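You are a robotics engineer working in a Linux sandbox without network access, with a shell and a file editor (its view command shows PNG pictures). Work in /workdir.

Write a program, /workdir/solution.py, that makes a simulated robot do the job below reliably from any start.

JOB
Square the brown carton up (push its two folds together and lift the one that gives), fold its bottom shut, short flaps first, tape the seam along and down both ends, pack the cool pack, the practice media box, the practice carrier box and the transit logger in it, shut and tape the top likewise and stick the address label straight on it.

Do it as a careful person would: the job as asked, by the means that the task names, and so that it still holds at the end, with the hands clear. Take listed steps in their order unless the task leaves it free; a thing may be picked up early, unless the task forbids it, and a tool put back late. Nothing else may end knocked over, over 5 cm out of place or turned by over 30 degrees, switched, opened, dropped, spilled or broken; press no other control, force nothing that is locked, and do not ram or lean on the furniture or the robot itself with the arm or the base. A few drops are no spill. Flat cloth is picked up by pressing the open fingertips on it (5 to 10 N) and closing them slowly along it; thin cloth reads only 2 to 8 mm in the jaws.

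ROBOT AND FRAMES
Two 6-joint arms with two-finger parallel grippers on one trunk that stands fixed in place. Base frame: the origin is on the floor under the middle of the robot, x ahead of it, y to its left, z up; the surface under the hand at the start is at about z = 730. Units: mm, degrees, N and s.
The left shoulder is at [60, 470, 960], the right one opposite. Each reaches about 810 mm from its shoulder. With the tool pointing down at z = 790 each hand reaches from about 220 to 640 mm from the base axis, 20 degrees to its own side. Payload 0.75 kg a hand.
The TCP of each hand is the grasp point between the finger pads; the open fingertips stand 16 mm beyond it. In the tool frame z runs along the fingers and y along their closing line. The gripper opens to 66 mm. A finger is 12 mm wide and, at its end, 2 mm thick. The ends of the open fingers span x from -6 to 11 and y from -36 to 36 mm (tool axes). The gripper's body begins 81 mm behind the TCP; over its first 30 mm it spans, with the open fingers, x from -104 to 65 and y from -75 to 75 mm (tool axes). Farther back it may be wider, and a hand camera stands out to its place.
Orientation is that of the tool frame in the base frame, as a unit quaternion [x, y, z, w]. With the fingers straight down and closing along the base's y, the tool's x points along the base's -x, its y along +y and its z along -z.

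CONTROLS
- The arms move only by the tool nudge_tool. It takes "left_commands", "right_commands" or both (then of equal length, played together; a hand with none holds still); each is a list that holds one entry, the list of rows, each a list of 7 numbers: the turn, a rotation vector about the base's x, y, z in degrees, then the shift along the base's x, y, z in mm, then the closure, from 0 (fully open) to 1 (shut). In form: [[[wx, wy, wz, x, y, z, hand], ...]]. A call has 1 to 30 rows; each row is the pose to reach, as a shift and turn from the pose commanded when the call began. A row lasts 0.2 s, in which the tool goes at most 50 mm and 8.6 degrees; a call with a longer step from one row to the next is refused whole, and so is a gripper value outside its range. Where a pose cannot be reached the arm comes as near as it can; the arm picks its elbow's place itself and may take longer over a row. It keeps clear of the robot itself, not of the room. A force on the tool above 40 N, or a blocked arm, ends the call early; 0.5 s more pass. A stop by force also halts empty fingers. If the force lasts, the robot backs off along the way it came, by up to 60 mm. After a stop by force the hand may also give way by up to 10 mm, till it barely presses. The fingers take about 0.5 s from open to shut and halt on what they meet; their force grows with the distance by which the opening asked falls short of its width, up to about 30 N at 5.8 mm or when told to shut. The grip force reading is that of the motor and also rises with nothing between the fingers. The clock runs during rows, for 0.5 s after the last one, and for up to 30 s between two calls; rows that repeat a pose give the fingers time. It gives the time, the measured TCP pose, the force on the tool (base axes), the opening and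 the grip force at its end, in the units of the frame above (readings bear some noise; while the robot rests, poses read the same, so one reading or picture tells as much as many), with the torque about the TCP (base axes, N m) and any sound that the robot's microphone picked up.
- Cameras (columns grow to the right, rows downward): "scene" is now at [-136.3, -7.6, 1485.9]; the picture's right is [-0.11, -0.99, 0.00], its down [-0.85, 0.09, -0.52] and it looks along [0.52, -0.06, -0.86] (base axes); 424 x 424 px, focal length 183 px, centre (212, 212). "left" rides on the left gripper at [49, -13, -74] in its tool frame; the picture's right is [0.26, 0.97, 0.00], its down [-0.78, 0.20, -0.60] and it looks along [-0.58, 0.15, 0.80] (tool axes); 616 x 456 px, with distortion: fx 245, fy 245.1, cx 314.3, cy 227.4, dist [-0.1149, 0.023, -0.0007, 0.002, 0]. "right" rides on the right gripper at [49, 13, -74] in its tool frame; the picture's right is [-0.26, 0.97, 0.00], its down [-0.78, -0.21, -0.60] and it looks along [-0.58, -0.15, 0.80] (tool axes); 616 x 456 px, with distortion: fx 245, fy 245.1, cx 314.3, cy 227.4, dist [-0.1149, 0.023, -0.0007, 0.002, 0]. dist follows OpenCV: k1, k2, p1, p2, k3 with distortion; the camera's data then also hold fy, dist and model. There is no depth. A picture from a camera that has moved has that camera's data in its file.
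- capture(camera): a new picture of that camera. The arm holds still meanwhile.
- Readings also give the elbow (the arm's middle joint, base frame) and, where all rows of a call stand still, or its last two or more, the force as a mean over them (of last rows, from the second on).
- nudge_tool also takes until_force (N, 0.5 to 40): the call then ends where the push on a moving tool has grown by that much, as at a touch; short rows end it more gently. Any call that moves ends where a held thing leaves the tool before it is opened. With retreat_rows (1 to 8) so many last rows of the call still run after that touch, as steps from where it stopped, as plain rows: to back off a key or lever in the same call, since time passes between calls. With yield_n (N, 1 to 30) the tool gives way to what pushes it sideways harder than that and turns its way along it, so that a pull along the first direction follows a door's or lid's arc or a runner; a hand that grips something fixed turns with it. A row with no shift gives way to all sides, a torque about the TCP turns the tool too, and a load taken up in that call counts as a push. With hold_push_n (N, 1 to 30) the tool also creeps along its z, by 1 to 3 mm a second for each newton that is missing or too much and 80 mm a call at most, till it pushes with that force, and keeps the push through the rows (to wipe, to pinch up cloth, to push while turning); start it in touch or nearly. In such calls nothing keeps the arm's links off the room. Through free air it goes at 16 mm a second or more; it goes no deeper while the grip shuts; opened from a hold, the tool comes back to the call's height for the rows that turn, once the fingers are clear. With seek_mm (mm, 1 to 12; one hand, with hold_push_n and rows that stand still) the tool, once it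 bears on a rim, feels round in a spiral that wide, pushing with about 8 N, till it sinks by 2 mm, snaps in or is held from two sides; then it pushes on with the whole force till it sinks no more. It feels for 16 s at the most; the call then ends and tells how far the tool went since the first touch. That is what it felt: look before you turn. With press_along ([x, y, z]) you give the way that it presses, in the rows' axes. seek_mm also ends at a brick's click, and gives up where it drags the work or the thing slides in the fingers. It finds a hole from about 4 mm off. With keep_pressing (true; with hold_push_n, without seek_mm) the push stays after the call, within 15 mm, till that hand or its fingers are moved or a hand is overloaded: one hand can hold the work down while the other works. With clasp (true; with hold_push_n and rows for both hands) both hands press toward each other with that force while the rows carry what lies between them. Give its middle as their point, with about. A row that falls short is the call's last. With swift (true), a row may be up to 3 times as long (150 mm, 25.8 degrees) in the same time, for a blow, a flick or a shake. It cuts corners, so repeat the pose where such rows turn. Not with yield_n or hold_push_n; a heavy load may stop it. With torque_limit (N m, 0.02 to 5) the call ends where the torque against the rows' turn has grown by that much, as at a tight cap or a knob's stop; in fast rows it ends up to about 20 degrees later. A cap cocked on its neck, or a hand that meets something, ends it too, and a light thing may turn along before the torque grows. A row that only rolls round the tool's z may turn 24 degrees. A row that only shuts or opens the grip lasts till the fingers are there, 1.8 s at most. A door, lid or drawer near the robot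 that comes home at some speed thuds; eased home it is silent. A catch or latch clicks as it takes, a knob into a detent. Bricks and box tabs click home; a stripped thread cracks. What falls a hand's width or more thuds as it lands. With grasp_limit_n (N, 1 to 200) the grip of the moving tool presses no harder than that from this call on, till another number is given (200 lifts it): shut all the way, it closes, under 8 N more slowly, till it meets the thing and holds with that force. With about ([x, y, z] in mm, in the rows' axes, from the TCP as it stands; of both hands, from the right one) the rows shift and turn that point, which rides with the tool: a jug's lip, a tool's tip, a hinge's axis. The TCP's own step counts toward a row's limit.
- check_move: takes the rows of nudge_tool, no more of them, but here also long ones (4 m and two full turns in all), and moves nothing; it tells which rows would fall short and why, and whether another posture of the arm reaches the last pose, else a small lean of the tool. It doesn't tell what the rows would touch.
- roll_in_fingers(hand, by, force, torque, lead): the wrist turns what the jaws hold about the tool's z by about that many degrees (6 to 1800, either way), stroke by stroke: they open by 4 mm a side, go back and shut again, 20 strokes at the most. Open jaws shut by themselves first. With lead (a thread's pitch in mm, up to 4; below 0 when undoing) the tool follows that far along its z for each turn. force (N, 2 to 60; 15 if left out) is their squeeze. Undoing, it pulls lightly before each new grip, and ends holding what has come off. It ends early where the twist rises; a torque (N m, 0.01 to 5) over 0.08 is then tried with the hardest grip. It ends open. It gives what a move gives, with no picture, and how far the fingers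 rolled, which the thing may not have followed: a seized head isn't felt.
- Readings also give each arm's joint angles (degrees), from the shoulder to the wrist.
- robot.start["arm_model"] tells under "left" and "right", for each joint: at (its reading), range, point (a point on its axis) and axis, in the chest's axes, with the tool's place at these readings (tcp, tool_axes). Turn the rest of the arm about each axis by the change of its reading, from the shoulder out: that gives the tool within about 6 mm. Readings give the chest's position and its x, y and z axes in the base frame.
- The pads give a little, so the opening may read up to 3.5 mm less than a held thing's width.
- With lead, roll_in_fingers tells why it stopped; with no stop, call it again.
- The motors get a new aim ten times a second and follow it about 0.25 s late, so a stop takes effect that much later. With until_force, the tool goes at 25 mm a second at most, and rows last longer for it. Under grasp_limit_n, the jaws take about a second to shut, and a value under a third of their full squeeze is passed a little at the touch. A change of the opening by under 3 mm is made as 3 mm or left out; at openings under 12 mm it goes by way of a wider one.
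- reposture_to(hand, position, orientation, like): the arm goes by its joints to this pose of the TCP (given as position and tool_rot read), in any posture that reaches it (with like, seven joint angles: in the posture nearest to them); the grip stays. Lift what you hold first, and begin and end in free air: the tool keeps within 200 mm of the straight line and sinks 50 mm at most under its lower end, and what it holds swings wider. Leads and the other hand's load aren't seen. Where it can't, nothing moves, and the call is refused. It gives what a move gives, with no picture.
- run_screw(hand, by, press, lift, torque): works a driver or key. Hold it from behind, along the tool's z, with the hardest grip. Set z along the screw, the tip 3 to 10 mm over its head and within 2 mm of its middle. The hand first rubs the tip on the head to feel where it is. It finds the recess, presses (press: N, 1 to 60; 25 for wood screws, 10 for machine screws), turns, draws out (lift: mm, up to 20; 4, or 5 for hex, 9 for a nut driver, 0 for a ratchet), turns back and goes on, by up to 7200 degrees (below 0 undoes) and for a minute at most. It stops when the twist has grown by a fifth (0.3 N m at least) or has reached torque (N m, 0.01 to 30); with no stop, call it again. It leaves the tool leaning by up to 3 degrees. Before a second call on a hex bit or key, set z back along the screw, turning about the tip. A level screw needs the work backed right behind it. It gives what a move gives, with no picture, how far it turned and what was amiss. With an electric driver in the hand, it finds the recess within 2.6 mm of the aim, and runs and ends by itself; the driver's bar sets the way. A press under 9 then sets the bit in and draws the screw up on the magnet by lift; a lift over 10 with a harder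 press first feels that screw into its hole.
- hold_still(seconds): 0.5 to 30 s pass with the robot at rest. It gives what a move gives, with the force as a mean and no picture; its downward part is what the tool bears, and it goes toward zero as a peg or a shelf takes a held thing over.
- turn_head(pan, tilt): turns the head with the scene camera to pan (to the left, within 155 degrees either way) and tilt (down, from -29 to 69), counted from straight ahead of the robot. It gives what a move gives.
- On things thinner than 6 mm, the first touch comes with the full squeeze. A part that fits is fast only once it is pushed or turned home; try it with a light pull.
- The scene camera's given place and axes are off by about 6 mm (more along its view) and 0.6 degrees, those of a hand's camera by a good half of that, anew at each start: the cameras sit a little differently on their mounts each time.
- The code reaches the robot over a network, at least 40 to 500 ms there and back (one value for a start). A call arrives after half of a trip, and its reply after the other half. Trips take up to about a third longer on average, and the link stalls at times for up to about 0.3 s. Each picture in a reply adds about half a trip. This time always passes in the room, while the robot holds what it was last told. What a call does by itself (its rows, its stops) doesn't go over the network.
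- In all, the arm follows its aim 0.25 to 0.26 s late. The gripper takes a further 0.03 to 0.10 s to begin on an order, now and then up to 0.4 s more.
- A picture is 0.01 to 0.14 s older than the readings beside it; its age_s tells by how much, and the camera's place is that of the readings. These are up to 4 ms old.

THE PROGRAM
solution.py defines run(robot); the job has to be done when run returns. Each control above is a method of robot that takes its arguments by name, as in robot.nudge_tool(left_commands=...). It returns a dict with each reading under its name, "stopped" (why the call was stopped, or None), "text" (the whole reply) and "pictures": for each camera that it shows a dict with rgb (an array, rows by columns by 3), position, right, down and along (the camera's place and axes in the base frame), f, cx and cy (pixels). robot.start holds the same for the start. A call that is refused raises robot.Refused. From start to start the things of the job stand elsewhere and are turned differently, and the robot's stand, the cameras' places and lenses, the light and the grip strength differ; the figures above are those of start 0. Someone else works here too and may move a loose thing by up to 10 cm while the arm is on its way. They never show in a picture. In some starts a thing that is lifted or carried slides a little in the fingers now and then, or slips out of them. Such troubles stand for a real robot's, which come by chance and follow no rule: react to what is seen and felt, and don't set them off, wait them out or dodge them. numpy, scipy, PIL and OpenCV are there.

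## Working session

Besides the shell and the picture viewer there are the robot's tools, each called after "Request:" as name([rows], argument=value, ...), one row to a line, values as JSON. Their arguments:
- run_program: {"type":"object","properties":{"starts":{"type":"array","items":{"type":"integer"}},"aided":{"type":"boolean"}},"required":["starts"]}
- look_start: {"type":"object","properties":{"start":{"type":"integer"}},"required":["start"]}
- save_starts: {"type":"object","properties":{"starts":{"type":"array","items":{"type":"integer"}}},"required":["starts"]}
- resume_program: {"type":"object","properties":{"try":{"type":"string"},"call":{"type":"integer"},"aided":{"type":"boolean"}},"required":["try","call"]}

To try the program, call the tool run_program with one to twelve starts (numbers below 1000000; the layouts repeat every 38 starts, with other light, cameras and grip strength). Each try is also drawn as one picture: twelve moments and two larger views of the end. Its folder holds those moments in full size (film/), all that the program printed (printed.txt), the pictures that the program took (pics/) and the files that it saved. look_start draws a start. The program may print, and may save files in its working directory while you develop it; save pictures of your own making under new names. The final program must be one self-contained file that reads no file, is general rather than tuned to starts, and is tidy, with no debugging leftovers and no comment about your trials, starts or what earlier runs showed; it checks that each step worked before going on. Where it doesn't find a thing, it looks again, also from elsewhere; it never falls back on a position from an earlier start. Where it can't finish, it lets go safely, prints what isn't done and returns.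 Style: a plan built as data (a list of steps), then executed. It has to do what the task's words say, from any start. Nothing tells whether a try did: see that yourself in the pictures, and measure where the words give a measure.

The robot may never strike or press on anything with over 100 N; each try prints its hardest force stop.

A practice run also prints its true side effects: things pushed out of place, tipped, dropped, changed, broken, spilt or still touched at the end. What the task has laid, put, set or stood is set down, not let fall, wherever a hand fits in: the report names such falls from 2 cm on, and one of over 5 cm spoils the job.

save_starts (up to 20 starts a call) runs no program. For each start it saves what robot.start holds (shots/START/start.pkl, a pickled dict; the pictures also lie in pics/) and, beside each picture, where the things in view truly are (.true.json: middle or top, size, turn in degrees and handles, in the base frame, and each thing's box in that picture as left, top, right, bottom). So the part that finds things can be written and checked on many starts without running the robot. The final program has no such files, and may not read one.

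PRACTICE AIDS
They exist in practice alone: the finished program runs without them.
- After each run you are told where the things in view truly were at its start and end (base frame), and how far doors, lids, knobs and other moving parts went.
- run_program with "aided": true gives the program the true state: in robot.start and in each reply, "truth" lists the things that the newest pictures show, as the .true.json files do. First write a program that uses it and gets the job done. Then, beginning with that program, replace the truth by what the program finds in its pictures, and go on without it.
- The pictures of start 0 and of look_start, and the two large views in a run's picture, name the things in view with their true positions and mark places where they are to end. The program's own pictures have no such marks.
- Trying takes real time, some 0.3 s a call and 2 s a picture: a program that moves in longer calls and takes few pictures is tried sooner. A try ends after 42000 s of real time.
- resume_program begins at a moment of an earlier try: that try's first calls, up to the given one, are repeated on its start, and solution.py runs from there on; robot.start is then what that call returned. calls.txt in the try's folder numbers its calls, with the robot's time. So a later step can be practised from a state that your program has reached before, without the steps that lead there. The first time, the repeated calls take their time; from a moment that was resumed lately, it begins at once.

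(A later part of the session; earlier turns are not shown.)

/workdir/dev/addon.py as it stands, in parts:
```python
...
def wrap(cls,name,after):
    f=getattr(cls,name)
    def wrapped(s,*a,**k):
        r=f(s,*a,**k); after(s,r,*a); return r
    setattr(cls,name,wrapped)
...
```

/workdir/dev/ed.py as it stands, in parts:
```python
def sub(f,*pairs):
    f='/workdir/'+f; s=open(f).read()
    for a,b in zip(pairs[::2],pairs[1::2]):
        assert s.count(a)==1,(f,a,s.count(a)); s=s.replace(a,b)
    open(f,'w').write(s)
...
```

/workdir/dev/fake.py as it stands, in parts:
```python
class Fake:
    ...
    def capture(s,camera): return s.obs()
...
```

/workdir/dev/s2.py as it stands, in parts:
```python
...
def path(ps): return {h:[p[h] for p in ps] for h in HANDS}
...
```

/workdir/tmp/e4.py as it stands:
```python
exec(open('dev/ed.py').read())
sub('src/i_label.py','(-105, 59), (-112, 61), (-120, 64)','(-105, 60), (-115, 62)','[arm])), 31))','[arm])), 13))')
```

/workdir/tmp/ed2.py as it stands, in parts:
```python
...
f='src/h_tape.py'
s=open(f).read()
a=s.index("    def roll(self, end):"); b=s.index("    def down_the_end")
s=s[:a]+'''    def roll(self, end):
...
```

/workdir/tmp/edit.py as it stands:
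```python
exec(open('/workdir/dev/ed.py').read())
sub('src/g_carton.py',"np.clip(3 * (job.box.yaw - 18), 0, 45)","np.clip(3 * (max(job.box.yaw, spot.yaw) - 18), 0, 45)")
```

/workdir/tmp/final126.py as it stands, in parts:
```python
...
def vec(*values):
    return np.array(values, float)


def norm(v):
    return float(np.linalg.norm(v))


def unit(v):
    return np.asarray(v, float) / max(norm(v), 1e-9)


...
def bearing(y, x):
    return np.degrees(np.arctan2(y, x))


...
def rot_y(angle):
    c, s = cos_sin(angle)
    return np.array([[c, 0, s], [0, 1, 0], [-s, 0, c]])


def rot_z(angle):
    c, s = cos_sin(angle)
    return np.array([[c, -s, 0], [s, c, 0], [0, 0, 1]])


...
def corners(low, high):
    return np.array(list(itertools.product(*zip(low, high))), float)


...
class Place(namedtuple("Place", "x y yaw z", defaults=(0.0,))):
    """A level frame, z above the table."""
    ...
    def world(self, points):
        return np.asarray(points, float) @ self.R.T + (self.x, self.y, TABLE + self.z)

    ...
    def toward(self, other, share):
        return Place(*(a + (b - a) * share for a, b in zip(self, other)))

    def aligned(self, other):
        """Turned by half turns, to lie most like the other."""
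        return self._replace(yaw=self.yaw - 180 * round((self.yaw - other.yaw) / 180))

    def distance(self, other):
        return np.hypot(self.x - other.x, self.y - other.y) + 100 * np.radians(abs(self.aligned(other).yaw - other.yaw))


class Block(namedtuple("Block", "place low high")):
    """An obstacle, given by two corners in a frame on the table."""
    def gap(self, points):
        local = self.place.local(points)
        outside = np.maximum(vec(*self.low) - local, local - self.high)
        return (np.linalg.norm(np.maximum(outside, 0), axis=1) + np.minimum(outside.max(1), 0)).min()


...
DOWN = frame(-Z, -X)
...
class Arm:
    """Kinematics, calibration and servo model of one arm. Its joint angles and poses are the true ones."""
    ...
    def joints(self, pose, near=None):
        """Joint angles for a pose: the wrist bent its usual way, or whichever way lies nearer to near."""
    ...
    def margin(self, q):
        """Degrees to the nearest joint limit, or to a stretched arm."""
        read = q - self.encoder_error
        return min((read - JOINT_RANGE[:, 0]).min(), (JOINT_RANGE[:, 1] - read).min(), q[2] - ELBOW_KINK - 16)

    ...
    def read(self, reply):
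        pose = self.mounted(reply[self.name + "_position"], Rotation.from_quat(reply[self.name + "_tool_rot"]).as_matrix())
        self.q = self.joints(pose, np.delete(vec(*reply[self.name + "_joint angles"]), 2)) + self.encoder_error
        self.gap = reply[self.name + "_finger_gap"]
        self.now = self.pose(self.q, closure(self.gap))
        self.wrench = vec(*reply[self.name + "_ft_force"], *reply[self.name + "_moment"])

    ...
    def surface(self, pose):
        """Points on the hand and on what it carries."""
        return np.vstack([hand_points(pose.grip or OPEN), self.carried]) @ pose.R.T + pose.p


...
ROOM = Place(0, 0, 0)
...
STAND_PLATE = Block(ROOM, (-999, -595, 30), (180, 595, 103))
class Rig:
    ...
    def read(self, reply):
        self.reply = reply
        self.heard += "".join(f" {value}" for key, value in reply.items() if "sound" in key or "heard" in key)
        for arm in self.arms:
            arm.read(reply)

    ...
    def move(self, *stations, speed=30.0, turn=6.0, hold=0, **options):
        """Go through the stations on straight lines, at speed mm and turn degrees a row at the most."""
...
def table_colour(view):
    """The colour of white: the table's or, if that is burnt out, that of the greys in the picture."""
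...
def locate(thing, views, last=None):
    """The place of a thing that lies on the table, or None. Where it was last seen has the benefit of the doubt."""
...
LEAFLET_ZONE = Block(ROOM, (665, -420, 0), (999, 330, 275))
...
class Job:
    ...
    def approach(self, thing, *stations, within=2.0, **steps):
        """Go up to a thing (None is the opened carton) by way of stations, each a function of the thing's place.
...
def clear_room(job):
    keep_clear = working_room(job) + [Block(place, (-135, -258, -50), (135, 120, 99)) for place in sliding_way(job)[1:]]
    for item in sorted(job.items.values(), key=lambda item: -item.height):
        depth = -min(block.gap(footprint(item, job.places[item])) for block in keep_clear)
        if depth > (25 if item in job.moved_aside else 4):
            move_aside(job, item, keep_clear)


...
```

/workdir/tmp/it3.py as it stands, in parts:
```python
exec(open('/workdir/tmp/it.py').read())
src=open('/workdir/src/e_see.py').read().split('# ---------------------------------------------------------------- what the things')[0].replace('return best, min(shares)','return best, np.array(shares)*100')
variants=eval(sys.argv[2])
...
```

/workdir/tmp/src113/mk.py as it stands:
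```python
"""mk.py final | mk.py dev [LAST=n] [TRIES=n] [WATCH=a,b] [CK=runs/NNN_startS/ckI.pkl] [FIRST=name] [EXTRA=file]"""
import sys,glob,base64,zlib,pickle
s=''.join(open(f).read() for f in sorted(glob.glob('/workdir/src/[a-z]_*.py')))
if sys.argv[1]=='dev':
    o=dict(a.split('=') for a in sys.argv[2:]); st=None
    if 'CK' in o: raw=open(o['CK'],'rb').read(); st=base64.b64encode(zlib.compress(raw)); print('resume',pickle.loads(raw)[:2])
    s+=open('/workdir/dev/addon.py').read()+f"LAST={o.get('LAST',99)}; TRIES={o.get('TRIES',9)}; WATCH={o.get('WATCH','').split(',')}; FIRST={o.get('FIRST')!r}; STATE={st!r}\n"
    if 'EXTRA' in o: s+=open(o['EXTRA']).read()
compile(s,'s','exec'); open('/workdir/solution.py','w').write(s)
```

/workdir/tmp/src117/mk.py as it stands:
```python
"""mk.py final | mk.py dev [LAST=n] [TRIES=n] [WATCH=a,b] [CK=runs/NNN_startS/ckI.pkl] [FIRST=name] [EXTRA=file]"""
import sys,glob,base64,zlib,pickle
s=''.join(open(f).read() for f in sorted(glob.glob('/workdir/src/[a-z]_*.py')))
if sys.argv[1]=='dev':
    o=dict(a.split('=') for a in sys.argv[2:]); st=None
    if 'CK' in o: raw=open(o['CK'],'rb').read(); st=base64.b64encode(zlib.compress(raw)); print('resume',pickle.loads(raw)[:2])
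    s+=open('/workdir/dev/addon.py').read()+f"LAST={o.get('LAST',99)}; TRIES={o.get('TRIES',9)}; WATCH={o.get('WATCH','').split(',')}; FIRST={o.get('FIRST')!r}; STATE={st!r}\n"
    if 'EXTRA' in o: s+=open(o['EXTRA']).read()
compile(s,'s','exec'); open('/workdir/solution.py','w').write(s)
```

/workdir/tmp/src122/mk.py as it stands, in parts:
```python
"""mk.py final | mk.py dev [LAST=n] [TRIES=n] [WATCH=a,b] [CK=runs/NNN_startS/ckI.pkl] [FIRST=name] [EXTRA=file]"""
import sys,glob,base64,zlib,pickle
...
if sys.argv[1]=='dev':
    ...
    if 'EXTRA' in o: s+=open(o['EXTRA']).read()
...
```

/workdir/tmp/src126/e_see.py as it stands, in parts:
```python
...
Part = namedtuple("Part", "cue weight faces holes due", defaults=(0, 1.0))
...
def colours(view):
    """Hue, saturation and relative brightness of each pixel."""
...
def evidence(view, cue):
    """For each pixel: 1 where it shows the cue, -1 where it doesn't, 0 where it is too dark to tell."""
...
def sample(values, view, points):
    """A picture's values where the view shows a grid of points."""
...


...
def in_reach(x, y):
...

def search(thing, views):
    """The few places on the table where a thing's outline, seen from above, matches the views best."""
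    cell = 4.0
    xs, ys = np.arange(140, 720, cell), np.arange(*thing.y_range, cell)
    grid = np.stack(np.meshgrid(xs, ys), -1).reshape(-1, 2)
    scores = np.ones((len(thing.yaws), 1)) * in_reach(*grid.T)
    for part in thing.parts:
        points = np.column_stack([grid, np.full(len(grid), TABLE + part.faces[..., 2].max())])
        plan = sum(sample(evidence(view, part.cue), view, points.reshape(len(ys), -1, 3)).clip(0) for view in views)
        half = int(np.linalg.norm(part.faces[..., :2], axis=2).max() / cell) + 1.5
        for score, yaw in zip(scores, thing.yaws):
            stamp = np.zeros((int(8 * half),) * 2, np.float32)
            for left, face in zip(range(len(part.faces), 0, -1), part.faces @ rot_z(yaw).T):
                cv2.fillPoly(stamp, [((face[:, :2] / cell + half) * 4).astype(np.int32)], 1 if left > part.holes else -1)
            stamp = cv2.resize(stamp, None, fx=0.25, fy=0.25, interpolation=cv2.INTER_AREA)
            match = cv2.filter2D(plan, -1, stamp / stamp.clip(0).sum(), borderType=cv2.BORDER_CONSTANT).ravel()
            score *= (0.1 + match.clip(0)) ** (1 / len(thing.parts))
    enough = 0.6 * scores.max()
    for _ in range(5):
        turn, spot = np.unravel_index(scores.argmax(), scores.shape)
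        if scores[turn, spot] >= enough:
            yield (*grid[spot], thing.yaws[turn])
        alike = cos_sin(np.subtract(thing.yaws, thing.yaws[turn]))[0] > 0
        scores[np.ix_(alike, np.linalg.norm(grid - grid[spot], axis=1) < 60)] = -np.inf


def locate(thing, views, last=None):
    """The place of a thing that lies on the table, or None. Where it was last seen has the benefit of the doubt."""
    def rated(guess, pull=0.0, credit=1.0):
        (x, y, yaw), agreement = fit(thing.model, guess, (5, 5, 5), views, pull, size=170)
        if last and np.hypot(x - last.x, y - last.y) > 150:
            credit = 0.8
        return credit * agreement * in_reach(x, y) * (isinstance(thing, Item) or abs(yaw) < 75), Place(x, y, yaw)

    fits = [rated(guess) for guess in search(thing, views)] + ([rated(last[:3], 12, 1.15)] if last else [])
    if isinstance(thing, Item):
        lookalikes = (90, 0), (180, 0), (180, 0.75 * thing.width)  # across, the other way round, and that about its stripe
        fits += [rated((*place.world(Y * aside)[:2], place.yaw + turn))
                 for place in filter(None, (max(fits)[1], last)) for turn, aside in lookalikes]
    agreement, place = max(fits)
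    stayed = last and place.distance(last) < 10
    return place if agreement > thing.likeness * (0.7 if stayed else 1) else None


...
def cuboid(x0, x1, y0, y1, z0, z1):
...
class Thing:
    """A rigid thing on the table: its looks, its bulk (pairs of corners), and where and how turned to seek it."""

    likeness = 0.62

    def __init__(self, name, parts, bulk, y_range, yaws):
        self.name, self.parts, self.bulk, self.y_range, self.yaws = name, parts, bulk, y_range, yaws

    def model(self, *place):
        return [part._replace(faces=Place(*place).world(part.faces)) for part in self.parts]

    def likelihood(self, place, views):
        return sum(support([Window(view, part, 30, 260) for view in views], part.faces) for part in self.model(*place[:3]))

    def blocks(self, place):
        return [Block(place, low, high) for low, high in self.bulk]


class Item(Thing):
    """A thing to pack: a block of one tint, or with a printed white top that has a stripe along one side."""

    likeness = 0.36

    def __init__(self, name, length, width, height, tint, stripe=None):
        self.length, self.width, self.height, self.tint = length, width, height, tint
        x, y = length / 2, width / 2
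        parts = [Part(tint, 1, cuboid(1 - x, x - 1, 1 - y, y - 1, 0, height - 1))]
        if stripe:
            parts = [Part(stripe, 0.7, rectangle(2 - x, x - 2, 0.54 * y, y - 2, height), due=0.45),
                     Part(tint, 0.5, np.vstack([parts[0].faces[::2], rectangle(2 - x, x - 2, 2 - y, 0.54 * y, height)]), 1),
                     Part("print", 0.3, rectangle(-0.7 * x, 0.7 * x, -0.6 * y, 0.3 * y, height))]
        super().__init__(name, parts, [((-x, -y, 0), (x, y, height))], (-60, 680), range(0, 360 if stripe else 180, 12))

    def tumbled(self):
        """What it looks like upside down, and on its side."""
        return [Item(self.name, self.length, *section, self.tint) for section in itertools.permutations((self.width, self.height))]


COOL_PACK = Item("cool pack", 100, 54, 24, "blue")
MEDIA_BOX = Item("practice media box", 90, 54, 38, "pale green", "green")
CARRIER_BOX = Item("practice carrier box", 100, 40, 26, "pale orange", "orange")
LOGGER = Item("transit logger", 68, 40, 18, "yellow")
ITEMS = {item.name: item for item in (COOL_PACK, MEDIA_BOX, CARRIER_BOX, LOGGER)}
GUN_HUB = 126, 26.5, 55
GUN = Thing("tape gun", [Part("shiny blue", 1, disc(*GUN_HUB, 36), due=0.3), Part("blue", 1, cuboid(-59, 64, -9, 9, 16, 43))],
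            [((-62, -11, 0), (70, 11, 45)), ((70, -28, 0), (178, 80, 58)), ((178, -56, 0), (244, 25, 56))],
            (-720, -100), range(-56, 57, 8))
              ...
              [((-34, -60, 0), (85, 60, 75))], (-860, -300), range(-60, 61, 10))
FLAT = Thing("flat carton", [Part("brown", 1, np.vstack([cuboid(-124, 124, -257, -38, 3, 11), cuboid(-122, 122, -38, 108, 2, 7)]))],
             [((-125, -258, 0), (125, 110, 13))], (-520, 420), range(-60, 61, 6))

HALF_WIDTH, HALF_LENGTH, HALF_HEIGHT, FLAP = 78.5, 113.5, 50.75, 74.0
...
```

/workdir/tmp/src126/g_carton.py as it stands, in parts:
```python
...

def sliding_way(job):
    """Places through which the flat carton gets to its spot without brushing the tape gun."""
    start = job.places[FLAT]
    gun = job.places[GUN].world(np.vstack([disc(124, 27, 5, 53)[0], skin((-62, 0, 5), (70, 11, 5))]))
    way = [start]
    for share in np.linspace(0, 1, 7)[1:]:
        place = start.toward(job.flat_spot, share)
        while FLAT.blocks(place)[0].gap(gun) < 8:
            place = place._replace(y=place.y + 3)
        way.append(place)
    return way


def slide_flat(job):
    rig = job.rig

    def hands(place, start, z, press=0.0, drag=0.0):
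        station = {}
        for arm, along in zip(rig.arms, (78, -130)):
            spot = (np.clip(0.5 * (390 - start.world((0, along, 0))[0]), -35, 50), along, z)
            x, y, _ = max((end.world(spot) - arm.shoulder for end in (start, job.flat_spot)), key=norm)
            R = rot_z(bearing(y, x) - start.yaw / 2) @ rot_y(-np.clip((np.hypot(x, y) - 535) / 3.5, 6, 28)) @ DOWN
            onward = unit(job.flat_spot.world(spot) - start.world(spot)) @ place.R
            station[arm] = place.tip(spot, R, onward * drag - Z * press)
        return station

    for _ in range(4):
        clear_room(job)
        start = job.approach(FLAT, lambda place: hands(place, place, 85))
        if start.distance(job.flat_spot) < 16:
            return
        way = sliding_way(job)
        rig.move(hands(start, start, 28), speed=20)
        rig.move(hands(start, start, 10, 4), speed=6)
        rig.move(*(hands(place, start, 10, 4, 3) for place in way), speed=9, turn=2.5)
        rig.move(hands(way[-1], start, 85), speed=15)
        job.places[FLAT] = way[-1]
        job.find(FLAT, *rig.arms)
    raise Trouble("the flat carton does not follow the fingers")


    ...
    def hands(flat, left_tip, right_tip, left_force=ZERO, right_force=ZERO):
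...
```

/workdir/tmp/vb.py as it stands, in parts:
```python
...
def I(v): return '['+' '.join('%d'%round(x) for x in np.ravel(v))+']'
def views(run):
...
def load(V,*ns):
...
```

```bash
cd /workdir && cat > tmp/e1.py <<'E'
exec(open('dev/ed.py').read())
sub('src/e_see.py',
'''in_reach(x, y) * (isinstance(thing, Item) or abs(yaw) < 75), Place(x, y, yaw)''',
'''in_reach(x, y) * (abs(yaw) < thing.utmost_yaw), Place(x, y, yaw)''',
'''    return place if agreement > thing.likeness * (0.7 if stayed else 1) else None
''','''    return thing.way_round(place, views, last) if agreement > thing.likeness * (0.7 if stayed else 1) else None
''',
'''    likeness = 0.62
''','''    likeness, utmost_yaw = 0.62, 75
''',
'''    likeness = 0.36
''','''    likeness, utmost_yaw = 0.36, np.inf
''',
'''        return [Block(place, low, high) for low, high in self.bulk]
''','''        return [Block(place, low, high) for low, high in self.bulk]

    def way_round(self, place, views, last):
        return place


class FlatCarton(Thing):
    """Its outline is the same either way round, but the slits between its flaps lie off its middle."""

    utmost_yaw = np.inf

    def swung(self, place, angle):
        """Its place after a turn about its middle."""
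        middle = Place(*place.world(Y * -74.5)[:2], place.yaw + angle)
        return Place(*middle.world(Y * 74.5)[:2], middle.yaw)

    def slit_darkness(self, place, view, side):
        grid = place.world([[(side * x, y, 9) for x in range(60, 116, 5)] for y in range(-58, -17)])
        level, brown = (np.median(sample(values, view, grid), axis=1) for values in (colours(view)[2] + 0.01, evidence(view, "brown")))
        darkness = 1 - level[9:-9] / np.maximum(np.minimum(level[:-18], level[18:]), 0.01)
        return (darkness * (np.minimum(brown[:-18], brown[18:]) > 0.5)).max()

    def way_round(self, place, views, last):
        likely = self.swung(place, place.aligned(last or ROOM).yaw - place.yaw)
        ways = likely, self.swung(likely, -np.copysign(180, likely.yaw))
        pro, contra = (sum(self.slit_darkness(way, view, side) for view in views for side in (1, -1)) for way in ways)
        return ways[bool(contra > pro + 0.4)]
''',
'''FLAT = Thing("flat carton", [Part("brown", 1, np.vstack([cuboid(-124, 124, -257, -38, 3, 11), cuboid(-122, 122, -38, 108, 2, 7)]))],
             [((-125, -258, 0), (125, 110, 13))], (-520, 420), range(-60, 61, 6))
''','''FLAT = FlatCarton("flat carton",
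                  [Part("brown", 1, np.vstack([cuboid(-124, 124, -257, -38, 3, 11), cuboid(-122, 122, -38, 108, 2, 7)]))],
                  [((-125, -258, 0), (125, 110, 13))], (-520, 420), range(-90, 90, 6))
''')
sub('src/g_carton.py',
'''def sliding_way(job):
    """Places through which the flat carton gets to its spot without brushing the tape gun."""
    start = job.places[FLAT]
''','''def next_slide(job, place):
    """From where to where the flat carton's outline is to slide. Lest the hands cross, it is turned round in two goes."""
    if abs(place.yaw) < 100:
        return place, job.flat_spot
    turn = -np.copysign(90, place.yaw)
    return FLAT.swung(place, 2 * turn), FLAT.swung(job.flat_spot, turn)


def sliding_way(job):
    """Places through which the flat carton slides without brushing the tape gun."""
    start, end = next_slide(job, job.places[FLAT])
''',
'''        place = start.toward(job.flat_spot, share)
''','''        place = start.toward(end, share)
''',
'''    def hands(place, start, z, press=0.0, drag=0.0):
        station = {}
''','''    def hands(flat, z, press=0.0, drag=0.0, at=None):
        station, (start, end) = {}, next_slide(job, flat)
        place = at or start
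''',
'''            x, y, _ = max((end.world(spot) - arm.shoulder for end in (start, job.flat_spot)), key=norm)
            R = rot_z(bearing(y, x) - start.yaw / 2) @ rot_y(-np.clip((np.hypot(x, y) - 535) / 3.5, 6, 28)) @ DOWN
            onward = unit(job.flat_spot.world(spot) - start.world(spot)) @ place.R
''','''            x, y, _ = max(start.world(spot) - arm.shoulder, end.world(spot) - arm.shoulder, key=norm)
            R = rot_z(bearing(y, x) - (start.yaw + end.yaw) / 2) @ rot_y(-np.clip((np.hypot(x, y) - 535) / 3.5, 6, 28)) @ DOWN
            onward = unit(end.world(spot) - start.world(spot)) @ place.R
''',
'''    for _ in range(4):
        clear_room(job)
        start = job.approach(FLAT, lambda place: hands(place, place, 85))
        if start.distance(job.flat_spot) < 16:
            return
        way = sliding_way(job)
        rig.move(hands(start, start, 28), speed=20)
        rig.move(hands(start, start, 10, 4), speed=6)
        rig.move(*(hands(place, start, 10, 4, 3) for place in way), speed=9, turn=2.5)
        rig.move(hands(way[-1], start, 85), speed=15)
''','''    for _ in range(5):
        clear_room(job)
        supposed, flat = job.places[FLAT], job.approach(FLAT, lambda place: hands(place, 85))
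        if Place.distance(*next_slide(job, flat)) < 16:
            return
        if abs(flat.yaw - supposed.yaw) > 90:  # it will sweep another part of the table
            continue
        way = sliding_way(job)
        rig.move(hands(flat, 28), speed=20)
        rig.move(hands(flat, 10, 4), speed=6)
        rig.move(*(hands(flat, 10, 4, 3, at=place) for place in way), speed=9, turn=2.5)
        rig.move(hands(flat, 85, at=way[-1]), speed=15)
''')
E
python3 tmp/e1.py && cat > tmp/sl.py <<'E'
exec(open('/workdir/tmp/vb.py').read())
import types
class Stop(Exception): pass
def test(flat,gun=Place(297,-367,-1)):
    job=types.SimpleNamespace(); arms=Arm('left'),Arm('right'); got=[]
    job.rig=types.SimpleNamespace(arms=arms,move=lambda *s,**k:got.extend(s))
    job.places={FLAT:flat,GUN:gun}; job.flat_spot=Place(390,max(gun.world(GUN_HUB)[1]+363,-45),0)
    job.approach=lambda t,f:(got.append(f(flat)),flat)[1]
    def find(*a): raise Stop
    job.find=find
    globals()['clear_room']=lambda j:None
    try: slide_flat(job)
    except Stop: pass
    m=[min(a.margin(a.joints(s[a])) for s in got) for a in arms]; w=[min(a.joints(s[a])[4] for s in got) for a in arms]
    pl=[min(STAND_PLATE.gap(a.surface(s[a])) for s in got) for a in arms]
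    lf=[min(LEAFLET_ZONE.gap(a.surface(s[a])) for s in got) for a in arms]
    hh=min(np.linalg.norm(arms[0].surface(s[arms[0]])[:,None]-arms[1].surface(s[arms[1]]),axis=2).min() for s in got)
    way=sliding_way(job); xs=np.vstack([p.world(corners(*FLAT.bulk[0])) for p in way])
    print(I(flat[:3]),'->',I(way[-1][:3]),'margin',I(m),'wrist',I(w),'plate',I(pl),'leaf',I(lf),'hands %.0f'%hh,'x',I([xs[:,0].min(),xs[:,0].max()]),'ymax %.0f'%xs[:,1].max())
test(Place(325,-53,89)); test(Place(474,-55,-90)); test(Place(291,33,9)); test(Place(395,20,-38)); test(Place(490,33,-30))
for yaw in (60,99,110,140,179,-179,-140,-110,-99,-60,90,-90):
    test(FLAT.swung(Place(400,40,0),yaw))
E
python3 tmp/sl.py
```

```text
[325 -53 89] -> [390 20 0] margin [22 19] wrist [43 42] plate [-6 102] leaf [150 135] hands 58 x [265 515] ymax 130
[474 -55 -90] -> [390 20 0] margin [-7 26] wrist [18 38] plate [63 80] leaf [38 177] hands 67 x [265 515] ymax 130
[291 33 9] -> [390 20 0] margin [23 26] wrist [37 42] plate [68 86] leaf [147 150] hands 47 x [265 515] ymax 130
[395 20 -38] -> [390 20 0] margin [25 26] wrist [43 40] plate [102 83] leaf [166 161] hands 55 x [265 515] ymax 130
[490 33 -30] -> [390 20 0] margin [18 23] wrist [40 42] plate [90 107] leaf [95 166] hands 66 x [265 515] ymax 130
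[335 3 60] -> [390 20 0] margin [23 22] wrist [40 42] plate [32 100] leaf [147 153] hands 66 x [265 515] ymax 130
[326 -46 99] -> [390 20 0] margin [22 15] wrist [42 36] plate [-14 90] leaf [147 125] hands 57 x [265 515] ymax 130
[330 -60 110] -> [390 20 0] margin [2 29] wrist [30 42] plate [237 72] leaf [71 233] hands 33 x [154 597] ymax 153
[352 -92 140] -> [390 20 0] margin [-2 28] wrist [22 42] plate [175 73] leaf [58 213] hands 44 x [154 597] ymax 153
[399 -109 179] -> [390 20 0] margin [-6 26] wrist [19 40] plate [103 66] leaf [45 193] hands 43 x [154 597] ymax 153
[401 -109 -179] -> [390 20 0] margin [17 17] wrist [43 45] plate [-15 134] leaf [184 134] hands 41 x [183 626] ymax 153
[448 -92 -140] -> [390 20 0] margin [26 19] wrist [40 49] plate [-14 156] leaf [251 142] hands 50 x [183 626] ymax 153
[470 -60 -110] -> [390 20 0] margin [27 21] wrist [39 53] plate [-11 180] leaf [314 135] hands 56 x [183 626] ymax 153
[474 -46 -99] -> [390 20 0] margin [-6 26] wrist [19 39] plate [61 72] leaf [27 168] hands 54 x [265 515] ymax 130
[465 3 -60] -> [390 20 0] margin [16 27] wrist [26 42] plate [71 100] leaf [80 178] hands 80 x [265 515] ymax 130
[326 -34 90] -> [390 20 0] margin [22 17] wrist [41 39] plate [-6 96] leaf [150 134] hands 61 x [265 515] ymax 130
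[474 -34 -90] -> [390 20 0] margin [-7 26] wrist [18 39] plate [62 80] leaf [38 177] hands 65 x [265 515] ymax 130
```

```bash
cd /workdir && cat > tmp/e2.py <<'E'
exec(open('dev/ed.py').read())
sub('src/g_carton.py',
'''        place = at or start
        for arm, along in zip(rig.arms, (78, -130)):
''','''        place = at or start
        inward = np.clip(max(abs(start.yaw), abs(end.yaw)) - 45, 0, 45)  # between the robot's stand and the end of its reach
        for arm, along in zip(rig.arms, vec(78, -130) - inward):
''')
E
python3 tmp/e2.py && python3 tmp/sl.py && cat > tmp/fl.py <<'E'
exec(open('/workdir/tmp/vb.py').read())
import os
for run in sorted(r for n in sys.argv[1:] for r in glob.glob(f'/workdir/runs/{n}_start*')):
    run=os.path.basename(run); V=views(run)
    sc=[n for n in V if V[n].camera.name=='scene' and V[n].who[0] in('survey','slide_flat','buckle')]
    last=None; out=[]
    for n in sc:
        if n+2 not in V or V[n+2].camera.name!='right': continue
        vs=load(V,n,n+1,n+2)
        if last is None:
            for v in vs: v.camera.white=table_colour(v)
            vs=vs[:2]
        last=locate(FLAT,vs,last); out.append(I(last[:3]) if last else 'none')
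    print(run,*out,flush=True)
E
timeout 500 python3 tmp/fl.py 125 121
```

```text
[325 -53 89] -> [390 20 0] margin [17 16] wrist [46 30] plate [32 84] leaf [149 91] hands 65 x [265 515] ymax 130
[474 -55 -90] -> [390 20 0] margin [-2 29] wrist [20 32] plate [62 41] leaf [79 153] hands 95 x [265 515] ymax 130
[291 33 9] -> [390 20 0] margin [23 26] wrist [37 42] plate [68 86] leaf [147 150] hands 47 x [265 515] ymax 130
[395 20 -38] -> [390 20 0] margin [25 26] wrist [43 40] plate [102 83] leaf [166 161] hands 55 x [265 515] ymax 130
[490 33 -30] -> [390 20 0] margin [18 23] wrist [40 42] plate [90 107] leaf [95 166] hands 66 x [265 515] ymax 130
[335 3 60] -> [390 20 0] margin [21 22] wrist [42 40] plate [45 94] leaf [147 143] hands 69 x [265 515] ymax 130
[326 -46 99] -> [390 20 0] margin [16 11] wrist [46 19] plate [27 70] leaf [146 82] hands 68 x [265 515] ymax 130
[330 -60 110] -> [390 20 0] margin [11 36] wrist [26 36] plate [194 27] leaf [113 268] hands 48 x [154 597] ymax 153
[352 -92 140] -> [390 20 0] margin [9 34] wrist [22 35] plate [147 28] leaf [101 231] hands 51 x [154 597] ymax 153
[399 -109 179] -> [390 20 0] margin [-7 30] wrist [22 34] plate [102 23] leaf [86 186] hands 45 x [154 597] ymax 153
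[401 -109 -179] -> [390 20 0] margin [16 14] wrist [42 29] plate [14 119] leaf [181 95] hands 48 x [183 626] ymax 153
[448 -92 -140] -> [390 20 0] margin [21 18] wrist [46 39] plate [22 166] leaf [236 101] hands 47 x [183 626] ymax 153
[470 -60 -110] -> [390 20 0] margin [24 18] wrist [45 46] plate [17 213] leaf [272 99] hands 46 x [183 626] ymax 153
[474 -46 -99] -> [390 20 0] margin [-7 28] wrist [19 32] plate [62 34] leaf [69 155] hands 83 x [265 515] ymax 130
[465 3 -60] -> [390 20 0] margin [16 28] wrist [29 40] plate [72 91] leaf [92 171] hands 78 x [265 515] ymax 130
[326 -34 90] -> [390 20 0] margin [17 14] wrist [45 24] plate [33 77] leaf [149 89] hands 70 x [265 515] ymax 130
[474 -34 -90] -> [390 20 0] margin [4 29] wrist [18 33] plate [62 42] leaf [80 153] hands 95 x [265 515] ymax 130
121_start228 [462 38 -39] [492 36 -31] [390 38 0] [388 41 1] [390 38 1] [390 41 1] [392 53 0] [390 33 1] [391 32 0] [393 32 0] [391 33 0]
121_start229 [350 7 18] [339 2 16] [391 45 1] [389 46 1] [391 44 1] [390 46 1]
121_start230 [486 -126 13] [461 -99 15] [394 -39 0] [391 -41 1] [393 -41 0] [393 -40 0]
121_start231 [416 -4 0] [419 -17 0] [393 -15 2] [394 -16 1] [396 -17 1] [395 -15 1]
121_start233 [380 16 -38] [392 20 -37] [391 38 -2] [391 40 -3] [393 38 -3] [392 39 -3] [391 52 -2] [387 33 4] [387 33 4] [388 30 4] [387 33 4]
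121_start234 [353 -45 18] [350 -47 20] [390 12 0] [390 8 2] [392 9 1] [390 12 1]
121_start235 [386 -35 13] [371 -43 18] [390 -4 2] [389 -4 3] [391 -4 2] [391 -2 3] [391 9 3] [388 -8 1] [388 -6 1] [389 -7 2] [389 -5 2]
121_start238 [418 -29 -20] [411 -31 -22] [393 3 -2] [393 4 -2] [395 2 -2] [395 4 -2]
121_start240 [463 17 14] [451 -2 12] [390 23 1] [390 22 1] [390 22 1] [391 24 1] [395 10 -2] [389 23 0] [389 23 0] [391 20 0] [391 24 0]
121_start242 [440 -87 4] [463 -87 4] [389 -38 0] [390 -41 0] [390 -41 0] [392 -38 -1]
121_start244 [379 -98 0] [374 -62 0] [391 -50 0] [391 -50 0] [392 -50 0] [393 -48 0]
121_start247 [393 -19 -2] [411 -30 -2] [394 7 0] [394 7 0] [395 7 0] [395 9 0]
125_start20 [318 45 -5] [328 22 0] [390 42 0] [390 41 0] [392 41 0] [392 42 0]
125_start266 [475 42 -40] [491 35 -31] [391 40 0] [388 40 0] [392 40 -1] [391 43 -1]
125_start271 [384 27 -39] [393 22 -36] [390 39 -4] [390 39 -4] [392 38 -4] [392 39 -4]
125_start272 [352 -44 19] [348 -46 20] [389 6 4] [389 5 4] [389 4 4] [388 7 2] [391 17 3] [394 18 3] [392 18 3]
125_start274 [287 48 9] [298 33 9] [392 34 0] [388 34 2] [388 34 2] [390 35 1]
125_start276 [421 -28 -20] [411 -32 -22] [390 2 -2] [390 1 -2] [392 1 -2] [392 3 -2] [394 13 -2] [389 -1 3] [390 -1 1] [391 1 1] [389 1 1]
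125_start58 [316 59 -5] [331 22 -1] [390 43 -1] [387 43 -1] [389 41 -2] [388 43 -2] [394 56 -2] [396 54 -2] [394 54 -1]
125_start64 [347 -2 -22] [357 -11 -21] [392 32 0] [390 33 0] [390 32 0] [391 35 -1] [394 48 -1] [388 29 1] [387 28 2] [390 28 2] [390 30 1]
125_start65 [399 11 -6] [391 20 -8] [394 14 -1] [392 12 -1] [396 12 -2] [395 14 -2]
125_start96 [319 40 -6] [332 24 -1] [391 43 -1] [388 41 -1] [390 42 -1] [389 45 -1]
```

```bash
cd /workdir && cat > tmp/e3.py <<'E'
exec(open('dev/ed.py').read())
sub('src/g_carton.py',
'''            x, y, _ = max(start.world(spot) - arm.shoulder, end.world(spot) - arm.shoulder, key=norm)
            R = rot_z(bearing(y, x) - (start.yaw + end.yaw) / 2) @ rot_y(-np.clip((np.hypot(x, y) - 535) / 3.5, 6, 28)) @ DOWN
''','''            x, y, _ = max(start.world(spot) - arm.shoulder, end.world(spot) - arm.shoulder, key=norm)
            lean = np.clip((np.hypot(x, y) - 535) / 3.5, 6, 28) * (1 + inward / 100)
            R = rot_z(bearing(y, x) - (start.yaw + end.yaw) / 2) @ rot_y(-lean) @ DOWN
''')
E
python3 tmp/e3.py && python3 tmp/sl.py
```

```text
[325 -53 89] -> [390 20 0] margin [18 18] wrist [40 22] plate [25 75] leaf [148 92] hands 78 x [265 515] ymax 130
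[474 -55 -90] -> [390 20 0] margin [4 29] wrist [3 28] plate [37 37] leaf [78 153] hands 113 x [265 515] ymax 130
[291 33 9] -> [390 20 0] margin [23 26] wrist [37 42] plate [68 86] leaf [147 150] hands 47 x [265 515] ymax 130
[395 20 -38] -> [390 20 0] margin [25 26] wrist [43 40] plate [102 83] leaf [166 161] hands 55 x [265 515] ymax 130
[490 33 -30] -> [390 20 0] margin [18 23] wrist [40 42] plate [90 107] leaf [95 166] hands 66 x [265 515] ymax 130
[335 3 60] -> [390 20 0] margin [21 23] wrist [41 39] plate [44 92] leaf [147 144] hands 71 x [265 515] ymax 130
[326 -46 99] -> [390 20 0] margin [18 13] wrist [40 7] plate [20 57] leaf [145 81] hands 86 x [265 515] ymax 130
[330 -60 110] -> [390 20 0] margin [15 37] wrist [6 32] plate [157 24] leaf [124 270] hands 54 x [154 597] ymax 153
[352 -92 140] -> [390 20 0] margin [13 35] wrist [2 31] plate [105 24] leaf [107 232] hands 61 x [154 597] ymax 153
[399 -109 179] -> [390 20 0] margin [-1 31] wrist [2 30] plate [67 20] leaf [85 185] hands 60 x [154 597] ymax 153
[401 -109 -179] -> [390 20 0] margin [18 16] wrist [34 17] plate [4 108] leaf [177 99] hands 59 x [183 626] ymax 153
[448 -92 -140] -> [390 20 0] margin [22 20] wrist [42 32] plate [18 158] leaf [236 104] hands 52 x [183 626] ymax 153
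[470 -60 -110] -> [390 20 0] margin [25 21] wrist [40 38] plate [14 205] leaf [274 108] hands 48 x [183 626] ymax 153
[474 -46 -99] -> [390 20 0] margin [1 29] wrist [3 28] plate [37 29] leaf [67 155] hands 106 x [265 515] ymax 130
[465 3 -60] -> [390 20 0] margin [17 29] wrist [24 39] plate [68 89] leaf [93 172] hands 82 x [265 515] ymax 130
[326 -34 90] -> [390 20 0] margin [18 16] wrist [39 13] plate [25 66] leaf [149 90] hands 86 x [265 515] ymax 130
[474 -34 -90] -> [390 20 0] margin [7 29] wrist [4 29] plate [37 37] leaf [80 154] hands 113 x [265 515] ymax 130
```

```bash
cd /workdir && cat > tmp/e4.py <<'E'
exec(open('dev/ed.py').read())
sub('src/g_carton.py',
'''            x, y, _ = max(start.world(spot) - arm.shoulder, end.world(spot) - arm.shoulder, key=norm)
            lean = np.clip((np.hypot(x, y) - 535) / 3.5, 6, 28) * (1 + inward / 100)
            R = rot_z(bearing(y, x) - (start.yaw + end.yaw) / 2) @ rot_y(-lean) @ DOWN
''','''            near, far = sorted((start, end), key=lambda stop: norm(stop.world(spot) - arm.shoulder))
            x, y, _ = far.world(spot) - arm.shoulder
            heading = bearing(y, x) - far.yaw + np.clip((far.yaw - near.yaw) / 2, -28, 28)
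            R = rot_z(heading) @ rot_y(-np.clip((np.hypot(x, y) - 535) / 3.5, 6, 28)) @ DOWN
''')
E
python3 tmp/e4.py && python3 tmp/sl.py
```

```text
[325 -53 89] -> [390 20 0] margin [18 17] wrist [47 33] plate [28 81] leaf [148 93] hands 72 x [265 515] ymax 130
[474 -55 -90] -> [390 20 0] margin [6 29] wrist [24 33] plate [59 38] leaf [90 152] hands 85 x [265 515] ymax 130
[291 33 9] -> [390 20 0] margin [23 26] wrist [37 42] plate [68 86] leaf [147 150] hands 47 x [265 515] ymax 130
[395 20 -38] -> [390 20 0] margin [25 26] wrist [43 40] plate [102 83] leaf [166 161] hands 55 x [265 515] ymax 130
[490 33 -30] -> [390 20 0] margin [18 23] wrist [40 42] plate [90 107] leaf [95 166] hands 66 x [265 515] ymax 130
[335 3 60] -> [390 20 0] margin [21 22] wrist [42 40] plate [46 95] leaf [147 143] hands 72 x [265 515] ymax 130
[326 -46 99] -> [390 20 0] margin [18 16] wrist [47 25] plate [22 70] leaf [150 91] hands 72 x [265 515] ymax 130
[330 -60 110] -> [390 20 0] margin [11 36] wrist [26 36] plate [194 27] leaf [113 268] hands 48 x [154 597] ymax 153
[352 -92 140] -> [390 20 0] margin [9 34] wrist [22 35] plate [147 28] leaf [101 231] hands 51 x [154 597] ymax 153
[399 -109 179] -> [390 20 0] margin [1 29] wrist [27 35] plate [100 20] leaf [98 183] hands 34 x [154 597] ymax 153
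[401 -109 -179] -> [390 20 0] margin [18 17] wrist [44 33] plate [17 115] leaf [178 103] hands 39 x [183 626] ymax 153
[448 -92 -140] -> [390 20 0] margin [21 18] wrist [46 39] plate [22 166] leaf [236 101] hands 47 x [183 626] ymax 153
[470 -60 -110] -> [390 20 0] margin [24 18] wrist [45 46] plate [17 213] leaf [272 99] hands 46 x [183 626] ymax 153
[474 -46 -99] -> [390 20 0] margin [6 29] wrist [25 34] plate [60 31] leaf [85 153] hands 79 x [265 515] ymax 130
[465 3 -60] -> [390 20 0] margin [16 28] wrist [29 40] plate [73 91] leaf [93 171] hands 81 x [265 515] ymax 130
[326 -34 90] -> [390 20 0] margin [18 16] wrist [46 28] plate [29 74] leaf [149 93] hands 75 x [265 515] ymax 130
[474 -34 -90] -> [390 20 0] margin [10 29] wrist [23 34] plate [59 38] leaf [90 152] hands 84 x [265 515] ymax 130
```

```bash
cd /workdir && cat > dev/x_res.py <<'E'

def _fix(s,r,*a):
    if 'scene' not in (s.start.get('pictures') or {}): s.start={**s.r.hold_still(seconds=.5),'pictures':s.r.capture(camera='scene')['pictures']}
wrap(Spy,'__init__',_fix)
E
python3 src/mk.py dev LAST=3 TRIES=5 EXTRA=dev/x_res.py; tail -3 runs/126_start37/calls.txt | cut -c1-200
```

```text
259 448.5 s nudge_tool
260 454.9 s nudge_tool
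261 456.4 s nudge_tool
```

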